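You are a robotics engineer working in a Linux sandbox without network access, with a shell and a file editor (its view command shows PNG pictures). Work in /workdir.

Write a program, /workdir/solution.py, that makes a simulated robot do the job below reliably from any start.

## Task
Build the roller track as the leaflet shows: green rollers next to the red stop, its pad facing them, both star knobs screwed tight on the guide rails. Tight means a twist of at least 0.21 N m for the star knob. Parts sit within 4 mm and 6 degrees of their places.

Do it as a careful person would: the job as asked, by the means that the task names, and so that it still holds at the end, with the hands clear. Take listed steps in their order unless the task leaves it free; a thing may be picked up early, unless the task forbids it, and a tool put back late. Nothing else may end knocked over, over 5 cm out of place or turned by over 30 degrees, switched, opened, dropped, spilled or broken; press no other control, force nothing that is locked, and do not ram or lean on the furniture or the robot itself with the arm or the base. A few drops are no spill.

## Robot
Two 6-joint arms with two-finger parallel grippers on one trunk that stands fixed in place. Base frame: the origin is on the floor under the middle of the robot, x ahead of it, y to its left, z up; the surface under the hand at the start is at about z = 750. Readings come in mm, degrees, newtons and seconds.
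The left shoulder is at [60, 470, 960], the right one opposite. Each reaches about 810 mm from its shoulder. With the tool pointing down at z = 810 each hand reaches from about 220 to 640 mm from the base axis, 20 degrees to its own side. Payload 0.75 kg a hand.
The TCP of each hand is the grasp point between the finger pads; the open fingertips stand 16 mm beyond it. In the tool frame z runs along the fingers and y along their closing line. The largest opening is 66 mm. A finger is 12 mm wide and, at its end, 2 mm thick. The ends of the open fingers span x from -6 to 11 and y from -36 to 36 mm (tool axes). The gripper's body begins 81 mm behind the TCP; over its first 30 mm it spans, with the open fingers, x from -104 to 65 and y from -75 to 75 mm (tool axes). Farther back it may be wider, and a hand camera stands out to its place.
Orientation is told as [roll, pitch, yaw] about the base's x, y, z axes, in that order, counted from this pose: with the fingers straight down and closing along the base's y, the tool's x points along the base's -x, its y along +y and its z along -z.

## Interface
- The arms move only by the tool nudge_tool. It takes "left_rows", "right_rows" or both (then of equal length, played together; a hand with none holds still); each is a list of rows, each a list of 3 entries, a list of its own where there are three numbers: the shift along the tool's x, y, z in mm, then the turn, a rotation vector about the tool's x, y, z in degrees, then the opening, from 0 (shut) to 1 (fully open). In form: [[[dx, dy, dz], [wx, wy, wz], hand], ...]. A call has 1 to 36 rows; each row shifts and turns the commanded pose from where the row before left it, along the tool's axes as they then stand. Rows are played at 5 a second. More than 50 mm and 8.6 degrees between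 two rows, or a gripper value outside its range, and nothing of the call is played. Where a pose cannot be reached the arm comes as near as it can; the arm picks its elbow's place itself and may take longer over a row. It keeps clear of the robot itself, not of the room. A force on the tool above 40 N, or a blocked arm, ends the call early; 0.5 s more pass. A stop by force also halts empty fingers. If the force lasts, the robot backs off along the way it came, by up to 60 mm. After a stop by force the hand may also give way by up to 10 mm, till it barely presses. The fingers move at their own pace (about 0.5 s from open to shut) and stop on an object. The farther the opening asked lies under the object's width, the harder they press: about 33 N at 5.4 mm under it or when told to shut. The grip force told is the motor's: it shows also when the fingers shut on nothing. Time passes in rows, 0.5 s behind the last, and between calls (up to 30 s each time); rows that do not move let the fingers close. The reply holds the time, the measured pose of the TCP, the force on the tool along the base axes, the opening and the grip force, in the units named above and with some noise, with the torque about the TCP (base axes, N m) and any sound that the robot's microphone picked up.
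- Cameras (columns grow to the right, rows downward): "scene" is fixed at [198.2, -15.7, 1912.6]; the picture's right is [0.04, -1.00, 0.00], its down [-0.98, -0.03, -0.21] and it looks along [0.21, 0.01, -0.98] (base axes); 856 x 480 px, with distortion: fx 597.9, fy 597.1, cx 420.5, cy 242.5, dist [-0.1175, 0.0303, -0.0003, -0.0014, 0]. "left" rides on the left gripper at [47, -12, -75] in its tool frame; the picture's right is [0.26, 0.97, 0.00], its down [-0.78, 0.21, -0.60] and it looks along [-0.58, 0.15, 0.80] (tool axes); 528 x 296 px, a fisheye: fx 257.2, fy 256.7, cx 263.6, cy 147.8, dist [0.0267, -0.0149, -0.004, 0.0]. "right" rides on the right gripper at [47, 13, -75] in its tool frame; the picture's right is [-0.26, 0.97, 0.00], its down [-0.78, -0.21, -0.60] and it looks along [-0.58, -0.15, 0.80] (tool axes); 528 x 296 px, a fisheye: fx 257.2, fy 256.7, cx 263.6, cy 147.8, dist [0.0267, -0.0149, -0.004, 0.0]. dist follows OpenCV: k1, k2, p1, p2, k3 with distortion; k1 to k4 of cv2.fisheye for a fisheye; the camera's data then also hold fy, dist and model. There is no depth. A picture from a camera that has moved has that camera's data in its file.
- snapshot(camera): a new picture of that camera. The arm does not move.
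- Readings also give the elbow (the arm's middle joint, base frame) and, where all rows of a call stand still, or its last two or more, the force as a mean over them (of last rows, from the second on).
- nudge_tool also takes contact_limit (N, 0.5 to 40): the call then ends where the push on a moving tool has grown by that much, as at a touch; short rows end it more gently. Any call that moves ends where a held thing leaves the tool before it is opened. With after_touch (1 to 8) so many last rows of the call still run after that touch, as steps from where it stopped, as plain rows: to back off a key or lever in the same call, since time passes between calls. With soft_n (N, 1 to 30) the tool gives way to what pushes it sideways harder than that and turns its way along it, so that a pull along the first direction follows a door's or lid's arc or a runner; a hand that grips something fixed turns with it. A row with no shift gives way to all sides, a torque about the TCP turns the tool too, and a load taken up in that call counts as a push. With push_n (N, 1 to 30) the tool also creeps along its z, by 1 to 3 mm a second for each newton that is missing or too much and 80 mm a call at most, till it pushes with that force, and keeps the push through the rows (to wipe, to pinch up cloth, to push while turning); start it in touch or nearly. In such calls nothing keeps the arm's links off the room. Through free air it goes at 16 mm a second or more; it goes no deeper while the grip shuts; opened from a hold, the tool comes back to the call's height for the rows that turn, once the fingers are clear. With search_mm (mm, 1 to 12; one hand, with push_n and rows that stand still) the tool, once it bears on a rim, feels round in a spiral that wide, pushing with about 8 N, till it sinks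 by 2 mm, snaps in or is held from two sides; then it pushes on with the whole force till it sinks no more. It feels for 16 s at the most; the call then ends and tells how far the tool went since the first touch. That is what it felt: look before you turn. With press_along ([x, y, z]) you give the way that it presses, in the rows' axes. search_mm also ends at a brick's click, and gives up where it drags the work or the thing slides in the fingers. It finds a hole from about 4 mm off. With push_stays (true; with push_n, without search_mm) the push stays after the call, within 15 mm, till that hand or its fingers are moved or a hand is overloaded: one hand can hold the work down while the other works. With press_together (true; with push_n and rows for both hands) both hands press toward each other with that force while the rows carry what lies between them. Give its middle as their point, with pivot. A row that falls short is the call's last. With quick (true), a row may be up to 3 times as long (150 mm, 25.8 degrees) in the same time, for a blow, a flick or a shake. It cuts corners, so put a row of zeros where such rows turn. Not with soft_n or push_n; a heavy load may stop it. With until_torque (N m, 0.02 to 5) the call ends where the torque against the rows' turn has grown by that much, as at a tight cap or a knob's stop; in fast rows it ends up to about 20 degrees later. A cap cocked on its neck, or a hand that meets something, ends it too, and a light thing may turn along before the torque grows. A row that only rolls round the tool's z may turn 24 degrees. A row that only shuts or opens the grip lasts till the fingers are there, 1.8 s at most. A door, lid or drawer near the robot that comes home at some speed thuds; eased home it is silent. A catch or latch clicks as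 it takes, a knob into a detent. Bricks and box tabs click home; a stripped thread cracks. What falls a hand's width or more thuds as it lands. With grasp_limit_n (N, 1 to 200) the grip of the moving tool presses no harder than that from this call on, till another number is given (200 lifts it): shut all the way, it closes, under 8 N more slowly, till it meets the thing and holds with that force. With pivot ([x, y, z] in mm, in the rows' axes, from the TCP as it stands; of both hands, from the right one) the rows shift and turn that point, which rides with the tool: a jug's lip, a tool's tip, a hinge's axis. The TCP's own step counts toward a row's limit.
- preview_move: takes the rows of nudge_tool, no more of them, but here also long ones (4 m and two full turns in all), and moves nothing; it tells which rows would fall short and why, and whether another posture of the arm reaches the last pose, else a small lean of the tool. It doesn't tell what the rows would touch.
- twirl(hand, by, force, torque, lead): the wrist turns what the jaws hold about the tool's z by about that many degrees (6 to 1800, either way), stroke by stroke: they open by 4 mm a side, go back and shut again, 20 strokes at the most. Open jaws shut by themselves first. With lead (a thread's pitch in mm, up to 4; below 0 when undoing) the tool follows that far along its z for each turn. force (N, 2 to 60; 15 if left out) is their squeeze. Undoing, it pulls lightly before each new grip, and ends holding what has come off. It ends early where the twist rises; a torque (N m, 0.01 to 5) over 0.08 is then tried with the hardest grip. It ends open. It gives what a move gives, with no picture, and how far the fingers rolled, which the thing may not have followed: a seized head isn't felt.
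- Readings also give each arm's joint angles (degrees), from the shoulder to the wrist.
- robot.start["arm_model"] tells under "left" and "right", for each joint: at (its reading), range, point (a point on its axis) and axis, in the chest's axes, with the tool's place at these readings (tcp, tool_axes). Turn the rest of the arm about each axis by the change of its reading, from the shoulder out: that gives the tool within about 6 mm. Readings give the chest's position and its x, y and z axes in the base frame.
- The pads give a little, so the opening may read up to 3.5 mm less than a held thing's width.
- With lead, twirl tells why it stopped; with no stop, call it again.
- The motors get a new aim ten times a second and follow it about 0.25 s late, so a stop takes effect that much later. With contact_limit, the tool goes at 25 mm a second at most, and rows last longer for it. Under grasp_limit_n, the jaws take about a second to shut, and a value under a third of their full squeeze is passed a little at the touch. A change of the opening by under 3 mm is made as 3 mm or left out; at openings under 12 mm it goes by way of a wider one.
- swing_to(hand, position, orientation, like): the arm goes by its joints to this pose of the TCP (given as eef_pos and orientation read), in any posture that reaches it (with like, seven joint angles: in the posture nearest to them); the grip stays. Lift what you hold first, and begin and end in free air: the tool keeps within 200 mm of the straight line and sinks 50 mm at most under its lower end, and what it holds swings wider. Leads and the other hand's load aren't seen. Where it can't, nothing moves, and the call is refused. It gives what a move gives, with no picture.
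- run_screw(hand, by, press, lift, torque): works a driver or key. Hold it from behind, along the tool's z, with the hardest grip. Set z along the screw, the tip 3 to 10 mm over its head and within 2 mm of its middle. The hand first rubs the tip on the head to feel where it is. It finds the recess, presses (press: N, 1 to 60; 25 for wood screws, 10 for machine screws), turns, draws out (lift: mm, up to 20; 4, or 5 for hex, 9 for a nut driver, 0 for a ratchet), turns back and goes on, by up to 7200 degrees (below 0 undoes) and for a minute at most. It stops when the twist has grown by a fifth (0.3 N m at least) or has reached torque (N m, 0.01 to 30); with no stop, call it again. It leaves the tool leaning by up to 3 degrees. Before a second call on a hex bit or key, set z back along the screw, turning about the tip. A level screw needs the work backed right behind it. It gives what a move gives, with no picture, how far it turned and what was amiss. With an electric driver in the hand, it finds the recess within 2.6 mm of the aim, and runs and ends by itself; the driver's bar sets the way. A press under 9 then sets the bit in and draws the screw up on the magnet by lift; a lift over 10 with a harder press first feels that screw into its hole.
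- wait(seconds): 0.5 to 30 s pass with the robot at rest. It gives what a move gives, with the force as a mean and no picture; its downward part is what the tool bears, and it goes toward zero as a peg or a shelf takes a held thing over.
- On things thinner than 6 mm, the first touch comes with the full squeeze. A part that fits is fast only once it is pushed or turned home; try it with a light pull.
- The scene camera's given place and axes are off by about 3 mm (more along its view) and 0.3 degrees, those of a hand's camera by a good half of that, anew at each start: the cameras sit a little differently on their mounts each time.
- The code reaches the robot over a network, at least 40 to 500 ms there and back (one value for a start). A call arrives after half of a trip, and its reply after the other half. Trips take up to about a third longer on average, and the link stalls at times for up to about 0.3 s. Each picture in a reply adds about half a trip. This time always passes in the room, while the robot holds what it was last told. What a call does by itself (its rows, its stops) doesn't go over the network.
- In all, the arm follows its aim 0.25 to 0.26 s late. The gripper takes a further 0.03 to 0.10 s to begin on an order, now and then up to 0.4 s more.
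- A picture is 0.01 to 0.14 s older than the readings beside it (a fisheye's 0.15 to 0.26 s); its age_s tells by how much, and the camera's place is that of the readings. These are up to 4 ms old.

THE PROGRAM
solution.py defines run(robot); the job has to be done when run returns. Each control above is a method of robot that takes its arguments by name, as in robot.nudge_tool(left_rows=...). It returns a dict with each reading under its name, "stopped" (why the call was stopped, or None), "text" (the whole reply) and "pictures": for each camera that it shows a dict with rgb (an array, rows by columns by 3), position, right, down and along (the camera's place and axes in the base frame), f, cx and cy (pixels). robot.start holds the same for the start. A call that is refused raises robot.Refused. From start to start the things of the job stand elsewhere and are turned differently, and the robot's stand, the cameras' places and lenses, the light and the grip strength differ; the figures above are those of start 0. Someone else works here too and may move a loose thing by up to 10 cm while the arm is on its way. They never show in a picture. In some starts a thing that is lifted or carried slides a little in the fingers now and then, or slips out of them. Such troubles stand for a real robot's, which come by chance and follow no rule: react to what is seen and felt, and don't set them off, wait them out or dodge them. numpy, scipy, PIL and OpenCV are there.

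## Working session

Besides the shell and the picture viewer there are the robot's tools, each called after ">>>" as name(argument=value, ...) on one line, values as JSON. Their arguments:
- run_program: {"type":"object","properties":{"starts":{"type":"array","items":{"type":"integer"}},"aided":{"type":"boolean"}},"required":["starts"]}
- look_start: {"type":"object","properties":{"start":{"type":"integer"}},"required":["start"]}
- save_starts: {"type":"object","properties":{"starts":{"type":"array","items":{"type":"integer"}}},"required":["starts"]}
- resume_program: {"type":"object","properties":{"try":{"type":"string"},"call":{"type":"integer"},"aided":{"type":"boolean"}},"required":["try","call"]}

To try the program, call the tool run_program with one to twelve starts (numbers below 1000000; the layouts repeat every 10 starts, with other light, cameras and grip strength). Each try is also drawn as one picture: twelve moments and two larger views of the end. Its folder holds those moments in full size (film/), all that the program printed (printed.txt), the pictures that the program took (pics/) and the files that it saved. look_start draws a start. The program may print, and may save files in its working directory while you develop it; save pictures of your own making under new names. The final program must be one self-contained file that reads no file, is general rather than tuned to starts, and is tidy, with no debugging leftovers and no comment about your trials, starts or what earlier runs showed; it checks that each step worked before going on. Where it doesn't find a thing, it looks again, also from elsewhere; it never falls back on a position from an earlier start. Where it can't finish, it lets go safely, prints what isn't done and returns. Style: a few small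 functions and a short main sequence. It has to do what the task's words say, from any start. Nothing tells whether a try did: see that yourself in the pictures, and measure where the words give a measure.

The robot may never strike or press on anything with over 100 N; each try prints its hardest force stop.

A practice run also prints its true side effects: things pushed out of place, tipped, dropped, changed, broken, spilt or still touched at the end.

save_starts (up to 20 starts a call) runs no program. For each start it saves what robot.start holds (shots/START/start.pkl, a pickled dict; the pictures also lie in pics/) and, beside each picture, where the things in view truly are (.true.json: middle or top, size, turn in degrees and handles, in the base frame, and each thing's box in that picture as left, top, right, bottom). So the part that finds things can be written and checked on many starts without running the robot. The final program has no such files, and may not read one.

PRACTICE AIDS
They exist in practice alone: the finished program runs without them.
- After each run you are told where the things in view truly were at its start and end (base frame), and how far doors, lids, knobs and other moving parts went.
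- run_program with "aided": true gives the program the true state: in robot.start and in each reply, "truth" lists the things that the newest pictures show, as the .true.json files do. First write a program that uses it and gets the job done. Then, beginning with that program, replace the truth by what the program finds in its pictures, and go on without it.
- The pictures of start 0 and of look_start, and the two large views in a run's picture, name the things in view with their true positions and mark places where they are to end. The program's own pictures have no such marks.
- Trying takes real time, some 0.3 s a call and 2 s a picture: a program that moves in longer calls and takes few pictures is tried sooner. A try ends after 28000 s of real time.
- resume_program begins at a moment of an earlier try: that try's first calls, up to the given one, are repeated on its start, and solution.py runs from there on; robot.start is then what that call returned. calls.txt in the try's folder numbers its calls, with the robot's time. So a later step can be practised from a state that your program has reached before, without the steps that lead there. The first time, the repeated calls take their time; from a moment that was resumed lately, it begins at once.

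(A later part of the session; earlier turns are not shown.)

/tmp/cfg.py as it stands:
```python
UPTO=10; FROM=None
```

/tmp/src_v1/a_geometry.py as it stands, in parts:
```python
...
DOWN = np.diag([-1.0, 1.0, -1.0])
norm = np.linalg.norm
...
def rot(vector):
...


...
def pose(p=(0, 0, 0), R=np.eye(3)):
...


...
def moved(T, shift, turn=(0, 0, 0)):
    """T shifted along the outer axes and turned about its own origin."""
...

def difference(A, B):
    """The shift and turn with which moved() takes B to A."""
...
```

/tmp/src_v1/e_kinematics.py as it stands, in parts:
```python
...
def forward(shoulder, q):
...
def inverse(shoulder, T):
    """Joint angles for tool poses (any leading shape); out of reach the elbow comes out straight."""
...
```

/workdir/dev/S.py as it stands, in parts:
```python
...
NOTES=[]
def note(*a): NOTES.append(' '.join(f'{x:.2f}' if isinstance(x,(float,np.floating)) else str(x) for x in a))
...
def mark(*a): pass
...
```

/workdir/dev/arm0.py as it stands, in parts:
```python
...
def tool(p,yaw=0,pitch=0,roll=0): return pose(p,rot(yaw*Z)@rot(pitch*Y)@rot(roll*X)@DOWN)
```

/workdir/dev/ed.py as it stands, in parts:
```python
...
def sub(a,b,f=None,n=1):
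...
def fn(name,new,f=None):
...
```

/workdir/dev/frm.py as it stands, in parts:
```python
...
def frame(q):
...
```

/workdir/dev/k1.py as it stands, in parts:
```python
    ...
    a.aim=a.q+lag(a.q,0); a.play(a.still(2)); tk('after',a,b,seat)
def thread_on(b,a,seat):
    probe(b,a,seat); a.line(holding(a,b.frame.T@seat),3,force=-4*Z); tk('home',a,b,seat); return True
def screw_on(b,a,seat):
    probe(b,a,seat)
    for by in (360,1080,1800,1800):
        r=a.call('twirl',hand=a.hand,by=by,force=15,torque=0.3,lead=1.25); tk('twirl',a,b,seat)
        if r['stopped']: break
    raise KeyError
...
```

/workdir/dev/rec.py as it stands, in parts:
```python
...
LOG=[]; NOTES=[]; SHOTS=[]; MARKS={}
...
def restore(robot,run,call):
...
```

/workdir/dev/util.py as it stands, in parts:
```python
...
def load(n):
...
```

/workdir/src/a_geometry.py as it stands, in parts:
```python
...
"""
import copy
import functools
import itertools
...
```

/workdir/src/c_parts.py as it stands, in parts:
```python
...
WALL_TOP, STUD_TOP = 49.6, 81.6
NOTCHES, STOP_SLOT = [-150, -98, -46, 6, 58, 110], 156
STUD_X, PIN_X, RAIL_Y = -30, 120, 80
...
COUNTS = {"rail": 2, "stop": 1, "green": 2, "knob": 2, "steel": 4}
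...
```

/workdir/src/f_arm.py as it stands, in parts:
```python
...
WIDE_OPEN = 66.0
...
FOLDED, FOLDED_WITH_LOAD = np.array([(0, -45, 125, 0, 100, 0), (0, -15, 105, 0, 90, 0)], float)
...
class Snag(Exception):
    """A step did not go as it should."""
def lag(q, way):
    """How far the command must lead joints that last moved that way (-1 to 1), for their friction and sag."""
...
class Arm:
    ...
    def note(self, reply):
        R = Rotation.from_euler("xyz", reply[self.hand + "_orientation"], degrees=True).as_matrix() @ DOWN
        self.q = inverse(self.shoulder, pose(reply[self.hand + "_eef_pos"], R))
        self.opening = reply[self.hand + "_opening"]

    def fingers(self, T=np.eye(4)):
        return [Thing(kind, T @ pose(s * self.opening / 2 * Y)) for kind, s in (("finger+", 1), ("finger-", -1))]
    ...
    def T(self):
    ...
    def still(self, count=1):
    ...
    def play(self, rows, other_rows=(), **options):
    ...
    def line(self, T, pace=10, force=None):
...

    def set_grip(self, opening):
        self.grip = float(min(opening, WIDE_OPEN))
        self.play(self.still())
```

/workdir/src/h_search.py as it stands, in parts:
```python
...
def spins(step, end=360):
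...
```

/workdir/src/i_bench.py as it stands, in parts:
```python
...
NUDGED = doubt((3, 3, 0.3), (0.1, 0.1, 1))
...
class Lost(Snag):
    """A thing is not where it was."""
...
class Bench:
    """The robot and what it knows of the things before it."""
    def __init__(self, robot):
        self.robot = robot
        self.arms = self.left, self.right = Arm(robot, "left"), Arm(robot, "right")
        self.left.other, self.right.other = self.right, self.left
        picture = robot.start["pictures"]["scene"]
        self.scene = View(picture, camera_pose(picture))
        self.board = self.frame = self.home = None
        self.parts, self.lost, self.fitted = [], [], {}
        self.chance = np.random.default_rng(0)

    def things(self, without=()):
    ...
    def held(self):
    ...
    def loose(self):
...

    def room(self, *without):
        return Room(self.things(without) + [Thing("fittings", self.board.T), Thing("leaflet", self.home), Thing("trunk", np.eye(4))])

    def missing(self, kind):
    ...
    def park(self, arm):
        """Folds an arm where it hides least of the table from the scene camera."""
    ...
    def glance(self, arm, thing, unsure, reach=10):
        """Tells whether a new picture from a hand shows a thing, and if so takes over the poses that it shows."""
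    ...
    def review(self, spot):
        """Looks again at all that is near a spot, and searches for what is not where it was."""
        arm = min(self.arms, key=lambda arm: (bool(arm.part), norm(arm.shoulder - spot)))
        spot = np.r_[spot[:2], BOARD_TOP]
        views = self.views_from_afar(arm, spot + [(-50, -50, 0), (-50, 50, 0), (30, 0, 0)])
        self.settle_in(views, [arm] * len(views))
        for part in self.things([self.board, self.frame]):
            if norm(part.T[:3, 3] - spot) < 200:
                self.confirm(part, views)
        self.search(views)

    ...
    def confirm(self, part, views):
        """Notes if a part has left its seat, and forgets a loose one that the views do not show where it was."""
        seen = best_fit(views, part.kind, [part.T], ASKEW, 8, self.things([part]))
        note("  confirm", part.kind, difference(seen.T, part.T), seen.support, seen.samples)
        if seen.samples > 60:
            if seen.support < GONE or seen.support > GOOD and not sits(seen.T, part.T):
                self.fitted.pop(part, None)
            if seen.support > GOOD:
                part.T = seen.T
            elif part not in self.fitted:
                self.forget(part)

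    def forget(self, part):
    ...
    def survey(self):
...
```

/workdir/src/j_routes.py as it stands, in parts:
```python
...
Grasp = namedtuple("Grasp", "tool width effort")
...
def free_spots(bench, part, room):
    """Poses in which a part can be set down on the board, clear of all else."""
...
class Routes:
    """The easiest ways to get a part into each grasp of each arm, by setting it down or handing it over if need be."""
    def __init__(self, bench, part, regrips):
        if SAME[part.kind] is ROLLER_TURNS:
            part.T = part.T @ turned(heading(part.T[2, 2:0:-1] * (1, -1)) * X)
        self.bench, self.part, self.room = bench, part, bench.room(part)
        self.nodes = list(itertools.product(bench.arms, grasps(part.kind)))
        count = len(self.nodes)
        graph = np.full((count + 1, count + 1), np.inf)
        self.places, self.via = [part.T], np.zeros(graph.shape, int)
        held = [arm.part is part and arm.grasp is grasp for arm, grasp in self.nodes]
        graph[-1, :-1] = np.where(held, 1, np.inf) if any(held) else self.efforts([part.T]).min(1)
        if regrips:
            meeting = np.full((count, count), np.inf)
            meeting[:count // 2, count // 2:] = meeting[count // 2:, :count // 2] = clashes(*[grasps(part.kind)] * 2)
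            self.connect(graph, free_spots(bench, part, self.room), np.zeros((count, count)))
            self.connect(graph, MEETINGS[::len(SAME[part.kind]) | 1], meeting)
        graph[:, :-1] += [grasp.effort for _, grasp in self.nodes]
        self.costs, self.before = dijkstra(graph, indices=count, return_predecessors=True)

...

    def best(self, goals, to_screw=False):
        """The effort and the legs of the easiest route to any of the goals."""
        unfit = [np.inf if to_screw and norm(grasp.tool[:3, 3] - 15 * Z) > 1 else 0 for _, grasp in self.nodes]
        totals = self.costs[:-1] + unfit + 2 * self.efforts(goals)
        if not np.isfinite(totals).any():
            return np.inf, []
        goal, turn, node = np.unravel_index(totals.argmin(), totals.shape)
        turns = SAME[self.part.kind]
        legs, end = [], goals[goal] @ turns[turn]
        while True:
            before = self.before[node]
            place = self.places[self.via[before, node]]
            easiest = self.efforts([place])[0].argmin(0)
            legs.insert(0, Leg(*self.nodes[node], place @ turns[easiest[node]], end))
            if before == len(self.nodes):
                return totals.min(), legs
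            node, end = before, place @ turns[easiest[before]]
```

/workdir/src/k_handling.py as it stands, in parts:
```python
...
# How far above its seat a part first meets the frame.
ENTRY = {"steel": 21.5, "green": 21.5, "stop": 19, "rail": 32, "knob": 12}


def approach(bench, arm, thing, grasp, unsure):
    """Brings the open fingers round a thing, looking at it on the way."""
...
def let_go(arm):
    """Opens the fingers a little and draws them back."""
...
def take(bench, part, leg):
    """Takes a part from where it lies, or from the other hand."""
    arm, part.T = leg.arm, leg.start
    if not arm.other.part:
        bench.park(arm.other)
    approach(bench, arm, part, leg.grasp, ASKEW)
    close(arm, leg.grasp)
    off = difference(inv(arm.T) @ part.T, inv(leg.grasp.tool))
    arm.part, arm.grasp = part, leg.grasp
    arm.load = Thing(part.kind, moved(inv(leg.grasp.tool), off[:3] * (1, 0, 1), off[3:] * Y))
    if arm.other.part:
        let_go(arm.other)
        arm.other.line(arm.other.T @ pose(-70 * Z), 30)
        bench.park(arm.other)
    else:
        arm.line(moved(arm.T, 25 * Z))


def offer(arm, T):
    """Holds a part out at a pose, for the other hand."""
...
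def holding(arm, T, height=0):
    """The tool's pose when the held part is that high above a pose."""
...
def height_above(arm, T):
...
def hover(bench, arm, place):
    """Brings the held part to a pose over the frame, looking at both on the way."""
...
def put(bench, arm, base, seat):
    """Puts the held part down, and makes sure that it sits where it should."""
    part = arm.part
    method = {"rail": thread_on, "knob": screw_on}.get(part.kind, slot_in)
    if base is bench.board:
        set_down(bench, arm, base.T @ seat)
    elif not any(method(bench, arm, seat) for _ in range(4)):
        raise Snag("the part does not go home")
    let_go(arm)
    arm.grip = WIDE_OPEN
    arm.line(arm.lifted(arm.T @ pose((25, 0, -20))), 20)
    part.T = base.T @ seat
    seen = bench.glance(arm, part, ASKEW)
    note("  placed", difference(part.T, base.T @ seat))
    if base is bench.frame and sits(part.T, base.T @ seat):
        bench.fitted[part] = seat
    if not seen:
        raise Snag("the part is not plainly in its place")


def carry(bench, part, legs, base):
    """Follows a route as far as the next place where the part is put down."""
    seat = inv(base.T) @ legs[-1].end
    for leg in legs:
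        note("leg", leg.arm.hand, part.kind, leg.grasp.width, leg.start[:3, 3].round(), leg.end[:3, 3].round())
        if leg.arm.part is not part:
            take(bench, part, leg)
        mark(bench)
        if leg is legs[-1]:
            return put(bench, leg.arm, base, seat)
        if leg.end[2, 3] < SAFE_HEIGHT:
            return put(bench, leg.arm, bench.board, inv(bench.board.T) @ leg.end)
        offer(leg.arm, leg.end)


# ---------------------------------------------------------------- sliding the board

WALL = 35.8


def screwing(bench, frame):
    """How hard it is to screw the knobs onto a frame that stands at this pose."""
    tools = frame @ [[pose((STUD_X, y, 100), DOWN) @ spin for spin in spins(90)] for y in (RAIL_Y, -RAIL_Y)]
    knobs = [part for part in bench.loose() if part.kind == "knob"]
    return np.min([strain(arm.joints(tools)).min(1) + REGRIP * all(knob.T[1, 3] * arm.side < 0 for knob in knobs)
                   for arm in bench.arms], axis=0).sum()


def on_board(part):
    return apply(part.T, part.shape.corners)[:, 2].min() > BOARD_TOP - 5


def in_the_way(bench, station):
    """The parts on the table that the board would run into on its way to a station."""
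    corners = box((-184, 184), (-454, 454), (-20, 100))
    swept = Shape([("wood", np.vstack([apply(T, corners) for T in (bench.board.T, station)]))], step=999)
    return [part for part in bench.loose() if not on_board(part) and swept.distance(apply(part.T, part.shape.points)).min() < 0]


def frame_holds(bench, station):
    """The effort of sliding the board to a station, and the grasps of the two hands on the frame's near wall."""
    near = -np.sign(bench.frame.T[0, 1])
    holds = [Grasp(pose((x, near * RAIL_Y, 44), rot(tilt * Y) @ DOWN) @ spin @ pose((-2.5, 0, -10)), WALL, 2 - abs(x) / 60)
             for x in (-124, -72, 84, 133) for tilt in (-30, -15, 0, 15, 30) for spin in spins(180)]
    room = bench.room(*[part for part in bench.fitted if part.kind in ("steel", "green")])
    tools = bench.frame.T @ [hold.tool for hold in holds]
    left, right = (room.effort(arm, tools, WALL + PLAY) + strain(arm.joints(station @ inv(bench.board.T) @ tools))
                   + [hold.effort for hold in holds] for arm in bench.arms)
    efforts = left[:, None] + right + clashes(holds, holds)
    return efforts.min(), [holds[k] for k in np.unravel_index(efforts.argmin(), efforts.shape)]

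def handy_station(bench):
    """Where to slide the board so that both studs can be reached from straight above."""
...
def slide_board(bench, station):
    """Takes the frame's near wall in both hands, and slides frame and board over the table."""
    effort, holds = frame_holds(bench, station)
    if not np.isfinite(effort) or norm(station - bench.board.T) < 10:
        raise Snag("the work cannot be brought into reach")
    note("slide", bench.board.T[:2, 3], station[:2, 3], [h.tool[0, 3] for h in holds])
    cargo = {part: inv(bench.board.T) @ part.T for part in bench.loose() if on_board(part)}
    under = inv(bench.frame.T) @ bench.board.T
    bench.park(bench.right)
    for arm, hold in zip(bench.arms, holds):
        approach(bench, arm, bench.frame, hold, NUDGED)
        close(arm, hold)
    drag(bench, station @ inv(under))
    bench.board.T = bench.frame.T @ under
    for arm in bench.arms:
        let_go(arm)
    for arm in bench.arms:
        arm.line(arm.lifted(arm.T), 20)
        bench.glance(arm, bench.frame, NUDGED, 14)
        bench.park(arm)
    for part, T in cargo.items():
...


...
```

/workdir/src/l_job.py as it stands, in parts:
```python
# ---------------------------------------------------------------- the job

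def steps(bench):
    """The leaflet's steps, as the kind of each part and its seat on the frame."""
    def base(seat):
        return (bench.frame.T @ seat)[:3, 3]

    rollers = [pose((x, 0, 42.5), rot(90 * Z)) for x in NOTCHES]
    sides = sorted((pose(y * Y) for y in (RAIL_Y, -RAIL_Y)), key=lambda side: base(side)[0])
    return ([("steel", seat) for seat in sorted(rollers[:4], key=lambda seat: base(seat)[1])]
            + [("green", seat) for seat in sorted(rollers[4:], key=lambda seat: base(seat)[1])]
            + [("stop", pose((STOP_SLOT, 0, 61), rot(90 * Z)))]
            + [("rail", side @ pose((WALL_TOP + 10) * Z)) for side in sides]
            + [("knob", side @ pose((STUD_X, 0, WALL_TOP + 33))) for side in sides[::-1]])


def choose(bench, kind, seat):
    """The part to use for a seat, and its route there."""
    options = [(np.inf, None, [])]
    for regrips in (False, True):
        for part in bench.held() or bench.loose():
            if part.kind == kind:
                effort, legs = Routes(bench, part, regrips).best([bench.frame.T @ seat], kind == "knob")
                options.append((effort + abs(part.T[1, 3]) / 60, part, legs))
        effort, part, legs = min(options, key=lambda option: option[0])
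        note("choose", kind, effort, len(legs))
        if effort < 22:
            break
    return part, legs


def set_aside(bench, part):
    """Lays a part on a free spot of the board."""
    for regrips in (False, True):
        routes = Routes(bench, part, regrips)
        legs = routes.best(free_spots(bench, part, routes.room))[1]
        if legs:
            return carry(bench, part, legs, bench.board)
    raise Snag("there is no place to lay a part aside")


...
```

```bash
cd /workdir; cp -r src /tmp/src_v2; cd dev; python3 - <<'E'
from ed import *
sub('import copy\n','import contextlib\nimport copy\n')
sub('''        self.opening = reply[self.hand + "_opening"]
''','''        self.opening = reply[self.hand + "_opening"]
        self.twist = -R[:, 2] @ reply[self.hand + "_ft_torque"]
''')
sub('''    def set_grip(self, opening):''','''    def roll(self, by, sink=0.0, **options):
        """Turns the hand about its own axis, and moves it along that by sink."""
        count = int(abs(by) / 18) + 1
        self.aim = inverse(self.shoulder, forward(self.shoulder, self.aim) @ pose(sink * Z, rot(by * Z)))
        self.play([[[0, 0, sink / count], [0, 0, float(by) / count], self.grip / WIDE_OPEN]] * count + self.still(3), **options)

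    def set_grip(self, opening):''')
fn('sits','''
def sits(part, seat):
    off = difference(part.T, seat) * ((1, 1, 1, 0.5, 0.5, 0) if part.kind == "knob" else 1)
    return norm(off[:3]) < 3.5 and norm(off[3:]) < 5
''')
sub('not sits(seen.T, part.T)','not sits(seen, part.T)')
sub('sits(part.T, base.T @ seat)','sits(part, base.T @ seat)')
sub('''            if norm(part.T[:3, 3] - spot) < 200:''','''            if norm(part.T[:3, 3] - spot) < 200 and not self.fast(part):''')
sub('''    def room(self, *without):''','''    def fast(self, part):
        """Whether a part is kept in its seat by a rail or a knob."""
        kinds = {other.kind for other in self.fitted}
        return part in self.fitted and ("knob" in kinds or "rail" in kinds - {part.kind})

    def room(self, *without):''')
sub('''        self.chance = np.random.default_rng(0)
''','''        self.chance, self.setbacks = np.random.default_rng(0), 0
''')
sub('''        graph[:, :-1] += [grasp.effort for _, grasp in self.nodes]''','''        graph[:, :-1] += [grasp.effort + bench.chance.uniform(0, max(bench.setbacks - 1, 0) * 3) for _, grasp in self.nodes]''')
sub('def best(self, goals, to_screw=False):','def best(self, goals):')
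sub('''        unfit = [np.inf if to_screw and norm(grasp.tool[:3, 3] - 15 * Z) > 1 else 0 for _, grasp in self.nodes]
        totals = self.costs[:-1] + unfit + 2''','''        totals = self.costs[:-1] + 2''')
sub('''ENTRY = {"steel": 21.5, "green": 21.5, "stop": 19, "rail": 32, "knob": 12}
''','''ENTRY = {"steel": 21.5, "green": 21.5, "stop": 19, "rail": 31.5, "knob": 6}
PIN_HEIGHT, THREAD, PITCH = 16.0, 6.5, 1.0
TIGHT = 0.48  # N m as read: twice what is asked, since friction shows in the reading
''')
fn('close','''
def close(arm, thing, width):
    arm.set_grip(0)
    note("  closed", arm.opening, width)
    if not -5 < arm.opening - width < 4:
        raise Lost(thing)
''')
sub('close(arm, leg.grasp)','close(arm, part, leg.grasp.width)')
sub('close(arm, hold)','close(arm, bench.frame, WALL)')
fn('thread_on','''
def tap_down(arm, goal, level, play):
    """Lowers the held part past a level where a pin must enter it, tapping about in x, y and yaw until it does."""
    for tap in range(14):
        x, y, yaw = np.sqrt(tap) * rot(137.5 * tap * Z)[(0, 1, 1), 0] * play
        aim = moved(goal, (x, y, 0), yaw * Z)
        if tap:
            arm.line(holding(arm, aim, level + 4), 4)
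        arm.line(holding(arm, aim, level - 5), 2, force=-2 * Z)
        note("  tap", difference(arm.T @ arm.load.T, goal))
        if height_above(arm, goal) < level - 2.7:
            return True
    return False


def thread_on(bench, arm, seat):
    """Lowers a knob over its stud, or a rail over the stud and then over the pins."""
    entry = ENTRY[arm.part.kind]
    hover(bench, arm, moved(seat, (entry + 4) * Z))
    if not tap_down(arm, bench.frame.T @ seat, entry, (0.8, 0.8, 0)):
        return False
    if arm.part.kind == "rail":
        bench.glance(arm, bench.frame, NUDGED)
        if not tap_down(arm, bench.frame.T @ seat, PIN_HEIGHT, (0.2, 0.2, 0.6)):
            return False
    arm.line(holding(arm, bench.frame.T @ seat), 3, force=-4 * Z)
    note("  down", difference(arm.T, holding(arm, bench.frame.T @ seat)))
    return height_above(arm, bench.frame.T @ seat) < 3.5
''')
fn('screw_on','')
sub('''    method = {"rail": thread_on, "knob": screw_on}.get(part.kind, slot_in)''','''    method = thread_on if part.kind in ("rail", "knob") else slot_in''')
sub('''        offer(leg.arm, leg.end)

''','''        offer(leg.arm, leg.end)


def wind(arm, press):
    """Gives the knob in the fingers one stroke, and tells whether it is tight."""
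    with contextlib.suppress(Snag):
        arm.roll(300, PITCH * 300 / 360 + press, until_torque=0.15)
        return False
    limit = min(arm.q[5] + 45, 168)
    while arm.q[5] < limit:
        arm.roll(4)
        note("  twist", arm.q[5], arm.twist)
        if arm.twist > TIGHT:
            return True
    return False


def tighten(bench, knob, seat):
    """Screws a knob from the top of its stud down onto the rail."""
    holds = moved(seat, (THREAD + 15) * Z) @ spins(30) @ pose(R=DOWN)
    facing = holds[:, 1, 0] * np.sign(seat[1, 3])
    efforts = np.array([bench.room(knob).effort(arm, bench.frame.T @ holds) - facing for arm in bench.arms])
    side, hold = np.unravel_index(efforts.argmin(), efforts.shape)
    arm = bench.arms[side]
    bench.park(arm.other)
    approach(bench, arm, bench.frame, Grasp(holds[hold], 40, 0), NUDGED)
    for stroke in range(12):
        arm.roll(-165 - arm.q[5])
        close(arm, knob, 31)
        tight = wind(arm, 0 if stroke else 3)
        arm.set_grip(50)
        note("  stroke", difference(arm.T, bench.frame.T @ holds[hold])[:3])
        if tight:
            bench.fitted[knob] = seat
            return let_go(arm)
    raise Snag("a knob does not get tight")

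''')
open('/workdir/src/l_job.py','w').write('''# ---------------------------------------------------------------- the job

NAMES = {"steel": "steel roller", "green": "green roller", "stop": "end stop", "rail": "guide rail", "knob": "star knob"}


def steps(bench):
    """The leaflet's steps, as the kind of each part and its seat on the frame."""
    def base(seat):
        return (bench.frame.T @ seat)[:3, 3]

    rollers = [pose((x, 0, 42.5), rot(90 * Z)) for x in NOTCHES]
    sides = sorted((pose(y * Y) for y in (RAIL_Y, -RAIL_Y)), key=lambda side: base(side)[0])
    return ([("steel", seat) for seat in sorted(rollers[:4], key=lambda seat: base(seat)[1])]
            + [("green", seat) for seat in sorted(rollers[4:], key=lambda seat: base(seat)[1])]
            + [("stop", pose((STOP_SLOT, 0, 61), rot(90 * Z)))]
            + [("rail", side @ pose((WALL_TOP + 10) * Z)) for side in sides]
            + [("knob", side @ pose((STUD_X, 0, WALL_TOP + 33))) for side in sides[::-1]])


def occupant(bench, seat):
    return next((part for part, T in bench.fitted.items() if norm((T - seat)[:3, 3]) < 2), None)


def undone(bench):
    return [(kind, seat) for kind, seat in steps(bench) if not occupant(bench, seat)]


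def choose(bench, kind, seat):
    """The part to use for a seat, and its route there."""
    options = [(np.inf, None, [])]
    for regrips in (False, True):
        for part in bench.held() or bench.loose():
            if part.kind == kind:
                effort, legs = Routes(bench, part, regrips).best([bench.frame.T @ seat])
                options.append((effort + abs(part.T[1, 3]) / 60, part, legs))
        effort, part, legs = min(options, key=lambda option: option[0])
        note("choose", kind, effort, len(legs))
        if effort < 22:
            break
    return part, legs


def set_aside(bench, part):
    """Lays a part on a free spot of the board."""
    for regrips in (False, True):
        routes = Routes(bench, part, regrips)
        legs = routes.best(free_spots(bench, part, routes.room))[1]
        if legs:
            return carry(bench, part, legs, bench.board)
    raise Snag("there is no place to lay a part aside")


def advance(bench):
    """Makes the next move of the job; where a seat is out of reach, toward drawing the board near."""
    kind, seat = undone(bench)[0]
    if kind not in ("rail", "knob") or np.isfinite(screwing(bench, bench.frame.T)):
        place = moved(seat, THREAD * Z) if kind == "knob" else seat
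        if occupant(bench, place):
            return tighten(bench, occupant(bench, place), seat)
        part, legs = choose(bench, kind, place)
        if legs:
            return carry(bench, part, legs, bench.frame)
        if bench.missing(kind):
            raise Snag(f"a {NAMES[kind]} is not to be found")
    station = handy_station(bench)
    for part in bench.held() + in_the_way(bench, station):
        return set_aside(bench, part)
    slide_board(bench, station)


def untidy(bench):
    """What is still to be put back."""
    return bench.held() + [bench.board] * int(norm(bench.board.T - bench.home) > 35)


def tidy_up(bench):
    for part in bench.held():
        return set_aside(bench, part)
    slide_board(bench, moved(bench.home, -12 * X))


def recover(bench, snag):
    """Frees the hands of what they do not hold firmly, and looks how things stand now."""
    suspects = [thing for thing in snag.args if isinstance(thing, Thing)]
    spot = (suspects or [max(bench.arms, key=lambda arm: norm(arm.q[1:] - FOLDED[1:]))])[0].T[:3, 3]
    for arm in bench.arms:
        arm.play(arm.still(3))
        slipped = arm.part and abs(arm.opening - arm.grasp.width) > 5
        suspects += [arm.part] if slipped else []
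        if slipped or arm.grip < WIDE_OPEN and arm.part in (None, arm.other.part):
            let_go(arm)
    for part in set(suspects) & set(bench.parts) - set(bench.held()):
        bench.forget(part)
    bench.review(spot)


def work_off(bench, left, move):
    """Repeats a move until nothing is left to do, looking afresh after each snag; gives up when it stops gaining."""
    snag, least, idle = None, np.inf, 0
    while left(bench) and idle < 16:
        idle += 1
        if len(left(bench)) < least:
            least, idle, bench.setbacks = len(left(bench)), 0, 0
        try:
            if snag:
                recover(bench, snag)
            else:
                mark(bench)
                move(bench)
            snag = None
        except (Snag, bench.robot.Refused) as new:
            note("SNAG", new.args and getattr(new.args[0], "kind", new.args[0]))
            snag = new
            bench.setbacks += 1


def run(robot):
    bench = Bench(robot)
    bench.survey()
    work_off(bench, undone, advance)
    work_off(bench, untidy, tidy_up)
    for arm in bench.arms:
        bench.park(arm)
    for kind, _ in undone(bench):
        print("Not done:", NAMES[kind])


''')
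E
cat > e6.py <<'E'
def run(robot):
    b=restore(robot,*FROM) if FROM else Bench(robot)
    if not FROM: b.survey(); NOTES.clear(); note([k for k in COUNTS if b.missing(k)])
    work_off(b,lambda b:undone(b)[:max(0,len(undone(b))-(11-UPTO))],advance)
    note('UNDONE',[k for k,_ in undone(b)])
    if UPTO>=11: work_off(b,untidy,tidy_up)
    for arm in b.arms: b.park(arm)
    note('END',LOG[-1][2]['clock']); mark(b)
E
cat ../src/d_vision.py ../src/h_search.py; cat mock.py | head -60
```

```text
# ---------------------------------------------------------------- pictures

# Weights on log(rgb) that rise when a thing of that colour is entered.
TINTS = {"blue": (-1, 0, 1), "yellow": (0, 1.5, -1), "red": (1, -1, 0), "green": (-0.5, 1, -0.5),
         "dark": (-0.2, -0.2, -0.2), "wood": (1, 0, -1), "steel": (0, 0, 0), "mirror": (0, 0, 0)}
LEAST_TINT = {"red": 0.25, "green": 0.15}


class Thing:
    """A shape at a pose, with the doubt about that pose and how well the last pictures bore it out."""

    def __init__(self, kind, T, unsure=doubt(0, 0), riders=()):
        self.kind, self.shape, self.T, self.doubt, self.riders = kind, SHAPES[kind], T, unsure, riders
        self.support = self.evidence = self.samples = 0

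    def pieces(self):
        """The thing and those that ride on it, each brought to its seat."""
        for rider in self.riders:
            rider.T = self.T @ self.riders[rider]
        return [self, *self.riders]


class View:
    """A picture; its camera sits at mount on a carrier whose pose is T (an arm's joints read q)."""

    def __init__(self, picture, T, mount=np.eye(4), unsure=doubt(0, 0), q=None):
        self.lens, self.T, self.mount, self.doubt, self.q = picture, T, mount, unsure, q
        self.rgb = cv2.GaussianBlur(picture["rgb"].astype(np.float32), (0, 0), 0.7)
        self.free = np.zeros(self.rgb.shape[:2], np.uint8)
        self.free[2:-2, 2:-2] = 1
        if picture["model"] == "fisheye":
            rows, columns = np.indices(self.free.shape)
            self.free[np.hypot(columns - picture["cx"], rows - picture["cy"]) > 1.07 * picture["f"]] = 0

    @property
    def camera(self):
        return self.T @ self.mount

    @property
    def eye(self):
        return self.camera[:3, 3]

    def project(self, points):
        x, y, z = np.moveaxis(apply(inv(self.camera), points), -1, 0)
        k = self.lens["dist"]
        if self.lens["model"] == "fisheye":
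            r = np.hypot(x, y) + 1e-9
            t = np.minimum(np.arctan2(r, z), 1.5)
            s = t * np.polyval([k[3], k[2], k[1], k[0], 1], t * t) / r
            a, b = x * s, y * s
        else:
            z = np.maximum(z, 0.6 * np.hypot(x, y))
            x, y = x / z, y / z
            r2 = x * x + y * y
            s = np.polyval([k[4], k[1], k[0], 1], r2)
            a = x * s + 2 * k[2] * x * y + k[3] * (r2 + 2 * x * x)
            b = y * s + 2 * k[3] * x * y + k[2] * (r2 + 2 * y * y)
        return np.stack([a * self.lens["f"] + self.lens["cx"], b * self.lens["fy"] + self.lens["cy"]], -1)

    def rays(self, pixels):
        c = self.lens
        K = np.array([[c["f"], 0, c["cx"]], [0, c["fy"], c["cy"]], [0, 0, 1]])
        undo = cv2.fisheye.undistortPoints if c["model"] == "fisheye" else cv2.undistortPoints
        flat = undo(np.array(pixels, float).reshape(-1, 1, 2), K, np.array(c["dist"], float)).reshape(-1, 2)
        return unit(np.c_[flat, np.ones(len(flat))]) @ self.camera[:3, :3].T

    def on_level(self, pixels, z):
        rays = self.rays(pixels)
        return self.eye + rays * (z - self.eye[2]) / np.minimum(rays[:, 2:], -1e-3)

    def silhouette(self, shape, T, grown=0):
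        mask = np.zeros(self.free.shape, np.uint8)
        for points in np.split(apply(T, shape.points), shape.splits):
            points = points[unit(points - self.eye) @ self.camera[:3, 2] > 0.3]
            if len(points):
                cv2.fillConvexPoly(mask, cv2.convexHull((self.project(points) * 8).astype(np.int32)), 1, shift=3)
        return cv2.dilate(mask, np.ones((2 * grown + 1,) * 2, np.uint8)) > 0

    def cover(self, shape, T, grown=3):
        self.free[self.silhouette(shape, T, grown)] = 0


def camera_pose(picture):
    u, _, v = np.linalg.svd(np.array([picture["right"], picture["down"], picture["along"]]).T)
    return pose(picture["position"], u @ v)


def sample(image, pixels):
    """Image values at pixels (any leading shape); 0 outside."""
    flat = pixels.reshape(-1, 2).astype(np.float32)
    grid = np.pad(flat, ((0, 512 - len(flat) % 512), (0, 0))).reshape(-1, 512, 2)
    values = cv2.remap(image, grid, None, cv2.INTER_LINEAR)
    return values.reshape((-1,) + image.shape[2:])[:len(flat)].reshape(pixels.shape[:-1] + image.shape[2:])


def may_hide(eye, front, back):
    a, b = front.T[:3, 3] - eye, back.T[:3, 3] - eye
    return np.radians(angle(a, b)) < front.shape.radius / norm(a) + back.shape.radius / norm(b)


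def edge_samples(view, shape, T):
    """The edge samples that face a view: their numbers, which are outline, their pixels, and the way out across each."""
    seen, outline = shape.edges(apply(inv(T), view.eye), shape.spacing / view.lens["f"])
    nudges = np.stack([0 * shape.steps[seen], shape.steps[seen], shape.side_a[seen] + shape.side_b[seen]])
    pixels, ahead, outside = view.project(apply(T, shape.points[seen] + 0.1 * nudges))
    across = unit(ahead - pixels)[:, ::-1] * [1, -1]
    return seen, outline, pixels, across * np.where(np.sum(across * (outside - pixels), 1) < 0, -1, 1)[:, None]


class Matches:
    """The picture's edges that lie within reach pixels across each visible edge sample of a thing."""

    def __init__(self, view, thing, others, reach, carrier=None):
        seen, outline, pixels, across = edge_samples(view, thing.shape, thing.T)
        keep = sample(view.free, pixels) > 0
        for other in others:
            if other is not thing and keep.any() and may_hide(view.eye, other, thing):
                points = apply(inv(other.T) @ thing.T, thing.shape.points[seen[keep]])
                keep[keep] = ~other.shape.hides(apply(inv(other.T), view.eye), points, -1)
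        self.view, self.thing, self.pixels, self.across = view, carrier or thing, pixels[keep], across[keep]
        self.points = apply(inv(self.thing.T) @ thing.T, thing.shape.points[seen[keep]])
        tint = np.array([TINTS[c] for c in thing.shape.colours[seen[keep]]]).reshape(-1, 3) * outline[keep, None]
        self.offsets, self.strengths = self.peaks(self.across[:, ::-1] * [1, -1], tint, int(reach) + 3)

    def peaks(self, along, tint, half):
        steps = np.arange(-half, half + 1.0)
        line = self.pixels[:, None] + steps[:, None] * self.across[:, None]
        rgb = sum(sample(self.view.rgb, line + k * along[:, None]) for k in (-1, 0, 1)) / 3
        slope = norm(rgb[:, 2:] - rgb[:, :-2], axis=2)
        before, here, after = slope[:, :-2], slope[:, 1:-1], slope[:, 2:]
        shade = np.einsum("nsc,nc->ns", np.log(rgb + 12), tint)
        entering = np.clip(0.1 + (shade[:, :-4] - shade[:, 4:]) / 0.12, 0, 1)
        strength = here ** 2 / (here ** 2 + 14 ** 2) * np.where(tint.any(1)[:, None], entering, 0.7)
        strength *= (here >= before) & (here > after) & (sample(self.view.free, line[:, 2:-2]) > 0)
        offset = steps[2:-2] + np.clip(0.5 * (after - before) / np.maximum(2 * here - before - after, 1e-6), -1, 1)
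        best = np.argsort(-strength, axis=1)[:, :4]
        return np.take_along_axis(offset, best, 1), np.take_along_axis(strength, best, 1) ** 2

    def pull(self, blur):
        """Each sample's place, its pixel gradient in space, its way to the picture's edge, and a weight."""
        points = apply(self.thing.T, self.points)
        pixels = self.view.project(points[:, None] + 0.01 * np.eye(4, 3, -1))
        here = np.einsum("nkc,nc->nk", pixels - self.pixels[:, None], self.across)
        gaps = self.offsets - here[:, :1]
        shares = self.strengths * np.exp(-0.5 * (gaps / blur) ** 2)
        total = shares.sum(1) + 1e-9
        return points, (here[:, 1:] - here[:, :1]) * 100, (shares * gaps).sum(1) / total, total / (total + 0.15)


def fit(views, things, reach=8.0, blockers=()):
    """Moves views and things, each within its doubt, until the things' edges lie on the pictures' edges."""
    bodies = list(views) + list(things)
    priors = [b.T for b in bodies]
    while True:
        carriers = {piece: thing for thing in things for piece in thing.pieces()}
        others = [*carriers, *(thing for thing in blockers if thing not in carriers)]
        matches = [Matches(view, piece, others, reach, carriers[piece]) for view in views for piece in carriers]
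        for blur in np.array([0.5, 0.42, 0.35, 0.3]) * max(reach, 2.6):
            covariance = fit_step(bodies, priors, [m for m in matches if len(m.points)], blur)
        if reach < 2.6:
            break
        reach *= 0.55
    for i, body in enumerate(bodies):
        body.doubt = covariance[6 * i:6 * i + 6, 6 * i:6 * i + 6]
    for thing in things:
        _, gradients, _, weights = (np.concatenate(x) for x in zip(*[m.pull(1.0) for m in matches if m.thing is thing]))
        thing.samples, thing.support = len(weights), support(unit(gradients), weights / 0.85)
        thing.evidence = np.sum(weights - 0.3)


def support(ways, weights):
    """The share of edge samples that found an edge: of all, and of those that face the worst way."""
    overall = weights.sum() / (len(weights) + 3)
    worst = eigh(ways.T * weights @ ways + overall * np.eye(3), ways.T @ ways + np.eye(3), eigvals_only=True)[0]
    return np.sqrt(overall * max(worst, 0))


def fit_step(bodies, priors, matches, blur):
    H = block_diag(*[np.linalg.inv(b.doubt) for b in bodies])
    g = H @ np.concatenate([difference(prior, b.T) for b, prior in zip(bodies, priors)])
    for m in matches:
        points, gradient, gap, weight = m.pull(blur)
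        J = np.zeros((len(points), len(g)))
        for body, sign in ((m.thing, 1), (m.view, -1)):
            i = 6 * bodies.index(body)
            J[:, i:i + 6] = sign * np.c_[gradient, np.radians(np.cross(points - body.T[:3, 3], gradient))]
        H += J.T * weight @ J / max(blur, 2.0) ** 2
        g += J.T @ (weight * gap) / max(blur, 2.0) ** 2
    covariance = np.linalg.inv(H)
    for body, step in zip(bodies, (covariance @ g).reshape(-1, 6)):
        body.T = moved(body.T, step[:3], step[3:])
    return covariance


# ---------------------------------------------------------------- finding things

def spins(step, end=360):
    return [turned(a * Z) for a in range(0, end, step)]


def top_view(views, levels):
    """The table's colours (as logarithms) seen from above, put together from views at these height maps."""
    points = np.array([np.dstack([MAP_POINTS, level])[::2, ::2] for level in levels])
    total, weights = 0, 0
    for view in views:
        pixels, rays = view.project(points), points - view.eye
        weight = sample(view.free, pixels) * (unit(rays)[..., 2] * np.minimum(view.lens["f"] / norm(rays, axis=-1), 0.6)) ** 2
        total += np.sum(weight[..., None] * np.log(sample(view.rgb, pixels) + 12), axis=0)
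        weights += weight.sum(0)
    nearest = tuple(distance_transform_edt(weights < 1e-4, return_distances=False, return_indices=True))
    return np.float32(total[nearest] / weights[nearest][..., None])


def shade(image, colour):
    """How much each place of a top view has that colour."""
    if colour == "mirror":
        grey = np.exp(-np.sum(((image[..., :1] - image - np.float32([0, 0, 0.04])) / 0.2) ** 2, axis=2))
        return grey * np.clip((image.mean(2) - 4.0) / 0.7, 0, 1)
    return np.maximum(image @ np.float32(TINTS[colour]), LEAST_TINT.get(colour, -9))


def standing_out(plan, half):
    """How much a rectangle with these half sides stands out on all sides, at each place of a plan."""
    scores = 0
    for axis, side in itertools.product((0, 1), (1, -1)):
        strips = cv2.blur(plan, (3, 2 * half[0] + 1) if axis else (2 * half[1] + 1, 3))
        inside = np.minimum(np.roll(strips, side * (half[axis] - 2), axis), strips + 0.1)
        contrast = np.maximum(inside - np.roll(strips, side * (half[axis] + 3), axis), 0)
        scores += np.log(0.1 + contrast / (contrast + 0.3))
    return scores


def sightings(views, kind, T, ground, allowed):
    """Scores and poses of allowed places where the views may show a thing that lies on the ground as in T."""
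    colour, corners = SHAPES[kind].solids[0]
    *footprint, top = abs(apply(T, SHAPES[kind].corners if kind in ("frame", "knob") else corners)).max(0)
    image = shade(top_view(views, [ground + min(height, top) for height in np.arange(12, max(top, 13), 18)]), colour)
    grid = np.dstack([*np.mgrid[-720:720:3, -720:720:3], np.zeros((480, 480))])
    hits = []
    for spin in spins(int(np.clip(500 / footprint[0], 3, 30)), 180):
        points = apply(spin, grid) + 480 * X
        plan = sample(image, np.clip((points[..., :2] - MAP_CORNER) / CELL / 2, 0, np.subtract(image.shape[:2], 1))[..., ::-1])
        scores = standing_out(plan, np.round(np.divide(footprint, 3)).astype(int))
        peaks = (scores == cv2.dilate(scores, np.ones((15, 15)))) & (scores > -6.5) & allowed[cells(points)]
        hits += [(score, pose(spot + ground[cells(spot)] * Z) @ spin @ T) for score, spot in zip(scores[peaks], points[peaks])]
    return hits


def distinct(hits, count):
    """The poses of the best hits, leaving out those that lie close to a better one."""
    kept = []
    for _, T in sorted(hits, key=lambda hit: -hit[0]):
        if len(kept) < count and all(norm((T - other)[:2, 3]) > 25 for other in kept):
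            kept.append(T)
    return kept


def best_fit(views, kind, poses, unsure, reach, blockers=(), riders=()):
    """The one of these poses that the views bear out best once it is fitted."""
    trials = [Thing(kind, T, unsure, riders) for T in poses]
    for trial in trials:
        fit([copy.copy(view) for view in views], [trial], reach, blockers)
    return max(trials, key=lambda trial: trial.evidence)


from S import *
class Mock:
    Refused=RuntimeError
    def __init__(s,n): s.start=start(n); s.r=dict(s.start,stopped=None); s.T={h:rd(s.start,h) for h in('left','right')}; s.rows=0
    def snapshot(s,camera): return s.start
    def nudge_tool(s,**k):
        for h in s.T:
            for row in k.get(h+'_rows',[]):
                assert norm(row[0])<50 and norm(row[1])<8.6,row; s.T[h]=s.T[h]@pose(row[0],rot(row[1])); s.r[h+'_opening']=row[2]*66; s.rows+=1
            s.r[h+'_eef_pos']=s.T[h][:3,3]; s.r[h+'_orientation']=Rotation.from_matrix(s.T[h][:3,:3]@DOWN).as_euler('xyz',degrees=True)
        json.dumps(k); return dict(s.r)
if __name__=='__main__':
    import os; os.chdir('/tmp'); exec(open('/workdir/solution.py').read()); m=Mock(int(sys.argv[1])); t0=time.time(); run(m); print('\n'.join(NOTES),m.rows,time.time()-t0)
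```

```bash
cd /workdir/dev; grep MARK ../runs/014_start45/notes.txt; cat > k3.py <<'E'
def run(robot):
    now=robot.start; b=restore(robot,'014_start45',max(pickle.load(open('/workdir/runs/014_start45/marks.pkl','rb')))); a=b.right
    for arm in b.arms: arm.note(now)
    a.aim=a.q+lag(a.q,np.array([0,1,1,0,0,0])); a.line(moved(a.T,25*Z))
    seat=steps(b)[10][1]; put(b,a,b.frame,moved(seat,THREAD*Z)); tighten(b,occupant(b,moved(seat,THREAD*Z)),seat); b.park(a); note(LOG[-1][2]['clock'],[k for k,_ in undone(b)],untidy(b))
E
./go 11 - k3.py
```

```text
39 MARK 0
100 MARK 1
```

>>> resume_program(try="014_start45", call=113, aided=true)

```text
start 45: the program ran to its end; ended at 362 s after 63 calls; force stops 0; side effects: none; picture: runs/016_start45/film.png
truly, at the start (base frame, mm): blue track frame middle [425.0, -20.0, 803.0], turned -90.0 degrees; steel roller middle [291.0, 149.0, 777.0], turned -1.0 degrees; steel roller middle [365.0, 374.0, 777.0], turned -90.0 degrees; steel roller middle [525.0, 244.0, 777.0], turned -90.0 degrees; steel roller middle [525.0, 374.0, 777.0], turned -90.0 degrees; green brake roller middle [365.0, 309.0, 777.0], turned -90.0 degrees; green brake roller middle [525.0, 309.0, 777.0], turned -90.0 degrees; red end stop middle [605.0, -397.0, 792.0], turned 66.0 degrees; yellow guide rail middle [445.0, -256.0, 772.0], turned -180.0 degrees; yellow guide rail middle [445.0, -322.0, 772.0], turned -180.0 degrees; star knob middle [318.0, -444.0, 775.0], turned 165.0 degrees; star knob middle [393.0, -383.0, 775.0], turned 24.0 degrees; roller track board middle [445.0, -20.0, 762.0], turned -90.0 degrees
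truly, at the end (base frame, mm): blue track frame middle [418.0, -24.0, 803.0], turned -88.0 degrees; steel roller middle [291.0, 149.0, 777.0], turned -1.0 degrees; steel roller middle [365.0, 374.0, 777.0], turned -90.0 degrees; steel roller middle [525.0, 244.0, 777.0], turned -90.0 degrees; steel roller middle [525.0, 374.0, 777.0], turned -90.0 degrees; green brake roller middle [365.0, 309.0, 777.0], turned -90.0 degrees; green brake roller middle [525.0, 309.0, 777.0], turned -90.0 degrees; red end stop middle [605.0, -397.0, 792.0], turned 66.0 degrees; yellow guide rail middle [338.0, -28.0, 822.0], turned -88.0 degrees; yellow guide rail middle [445.0, -322.0, 772.0], turned -180.0 degrees; star knob middle [318.0, -444.0, 775.0], turned 165.0 degrees; star knob middle [337.0, 3.0, 845.0], turned 27.0 degrees; roller track board middle [445.0, -20.0, 762.0], turned -90.0 degrees; leaflet middle [774.0, 27.0, 883.0], turned -96.0 degrees
```

```bash
cd /workdir; cut -c1-200 runs/016*/notes.txt
```

```text
3   load [ 2.4 -0. -2.2 0.4 2.4 -2. ] 0.90 129
3   look frame [-2. -1.6 -0. 0. 0. 1.1] 0.77 799 arm [ 0.1 0.2 -0.1]
6   load [-0.3 -0. 0.3 0.1 -0.7 -0.6] 0.90 128
6   look frame [ 0. 0.1 -0. -0. 0. 0. ] 0.70 845 arm [-0.1 -0.1 0.1]
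11   hover [ 0.1 -0.5 -1.9 -0.2 0. -0.1]
12   tap [ 1. -0.2 5.8 0.3 -0.4 -0.2]
14   tap [-1.1 0.4 0.1 0. 0.1 -0.1]
15   down [-0.9 0.4 0.1 0. 0.1 -0.1]
19   look knob [-4.6 -3.7 -0.9 -0.7 1. 2.8] 0.96 108 arm [0.5 0.3 0.1]
19   placed [ 0.3 0.4 -0.8 -0.7 1.1 1.5]
22   look frame [-0.8 0. -0.1 -0. 0. 0.2] 0.82 924 arm [0.9 0. 0.7]
24   look frame [-0.3 -0.1 0. -0. 0. -0.1] 0.80 1043 arm [-0.1 -0.1 -0.2]
27   at grasp [ 0.4 1.3 -3.1 0.4 -0.1 -0. ]
29   closed 31.90 31
31   stroke [-0.3 0. -1.2]
33   closed 31.20 31
35   stroke [-0.5 0.7 -1.7]
37   closed 31.50 31
39   stroke [-0.4 0.7 0.1]
41   closed 31.50 31
43   stroke [ 0. 0.5 -0.7]
45   closed 31.50 31
47   stroke [-0. 0.6 0.4]
49   closed 31.20 31
51   stroke [0.8 0.8 2. ]
53   closed 31.50 31
55   stroke [0.2 0.4 1.3]
57   closed 31.50 31
58 STOPPED nudge_tool stopped in row 7 (left hand): the torque grew by the amount asked; the commanded pose is now the measured one
59   twist -70.13 0.32
60   twist -67.64 0.57
61   stroke [-0.8 1.5 2.1]
63 361.60 ['steel', 'steel', 'steel', 'steel', 'green', 'green', 'stop', 'rail', 'knob'] []
```

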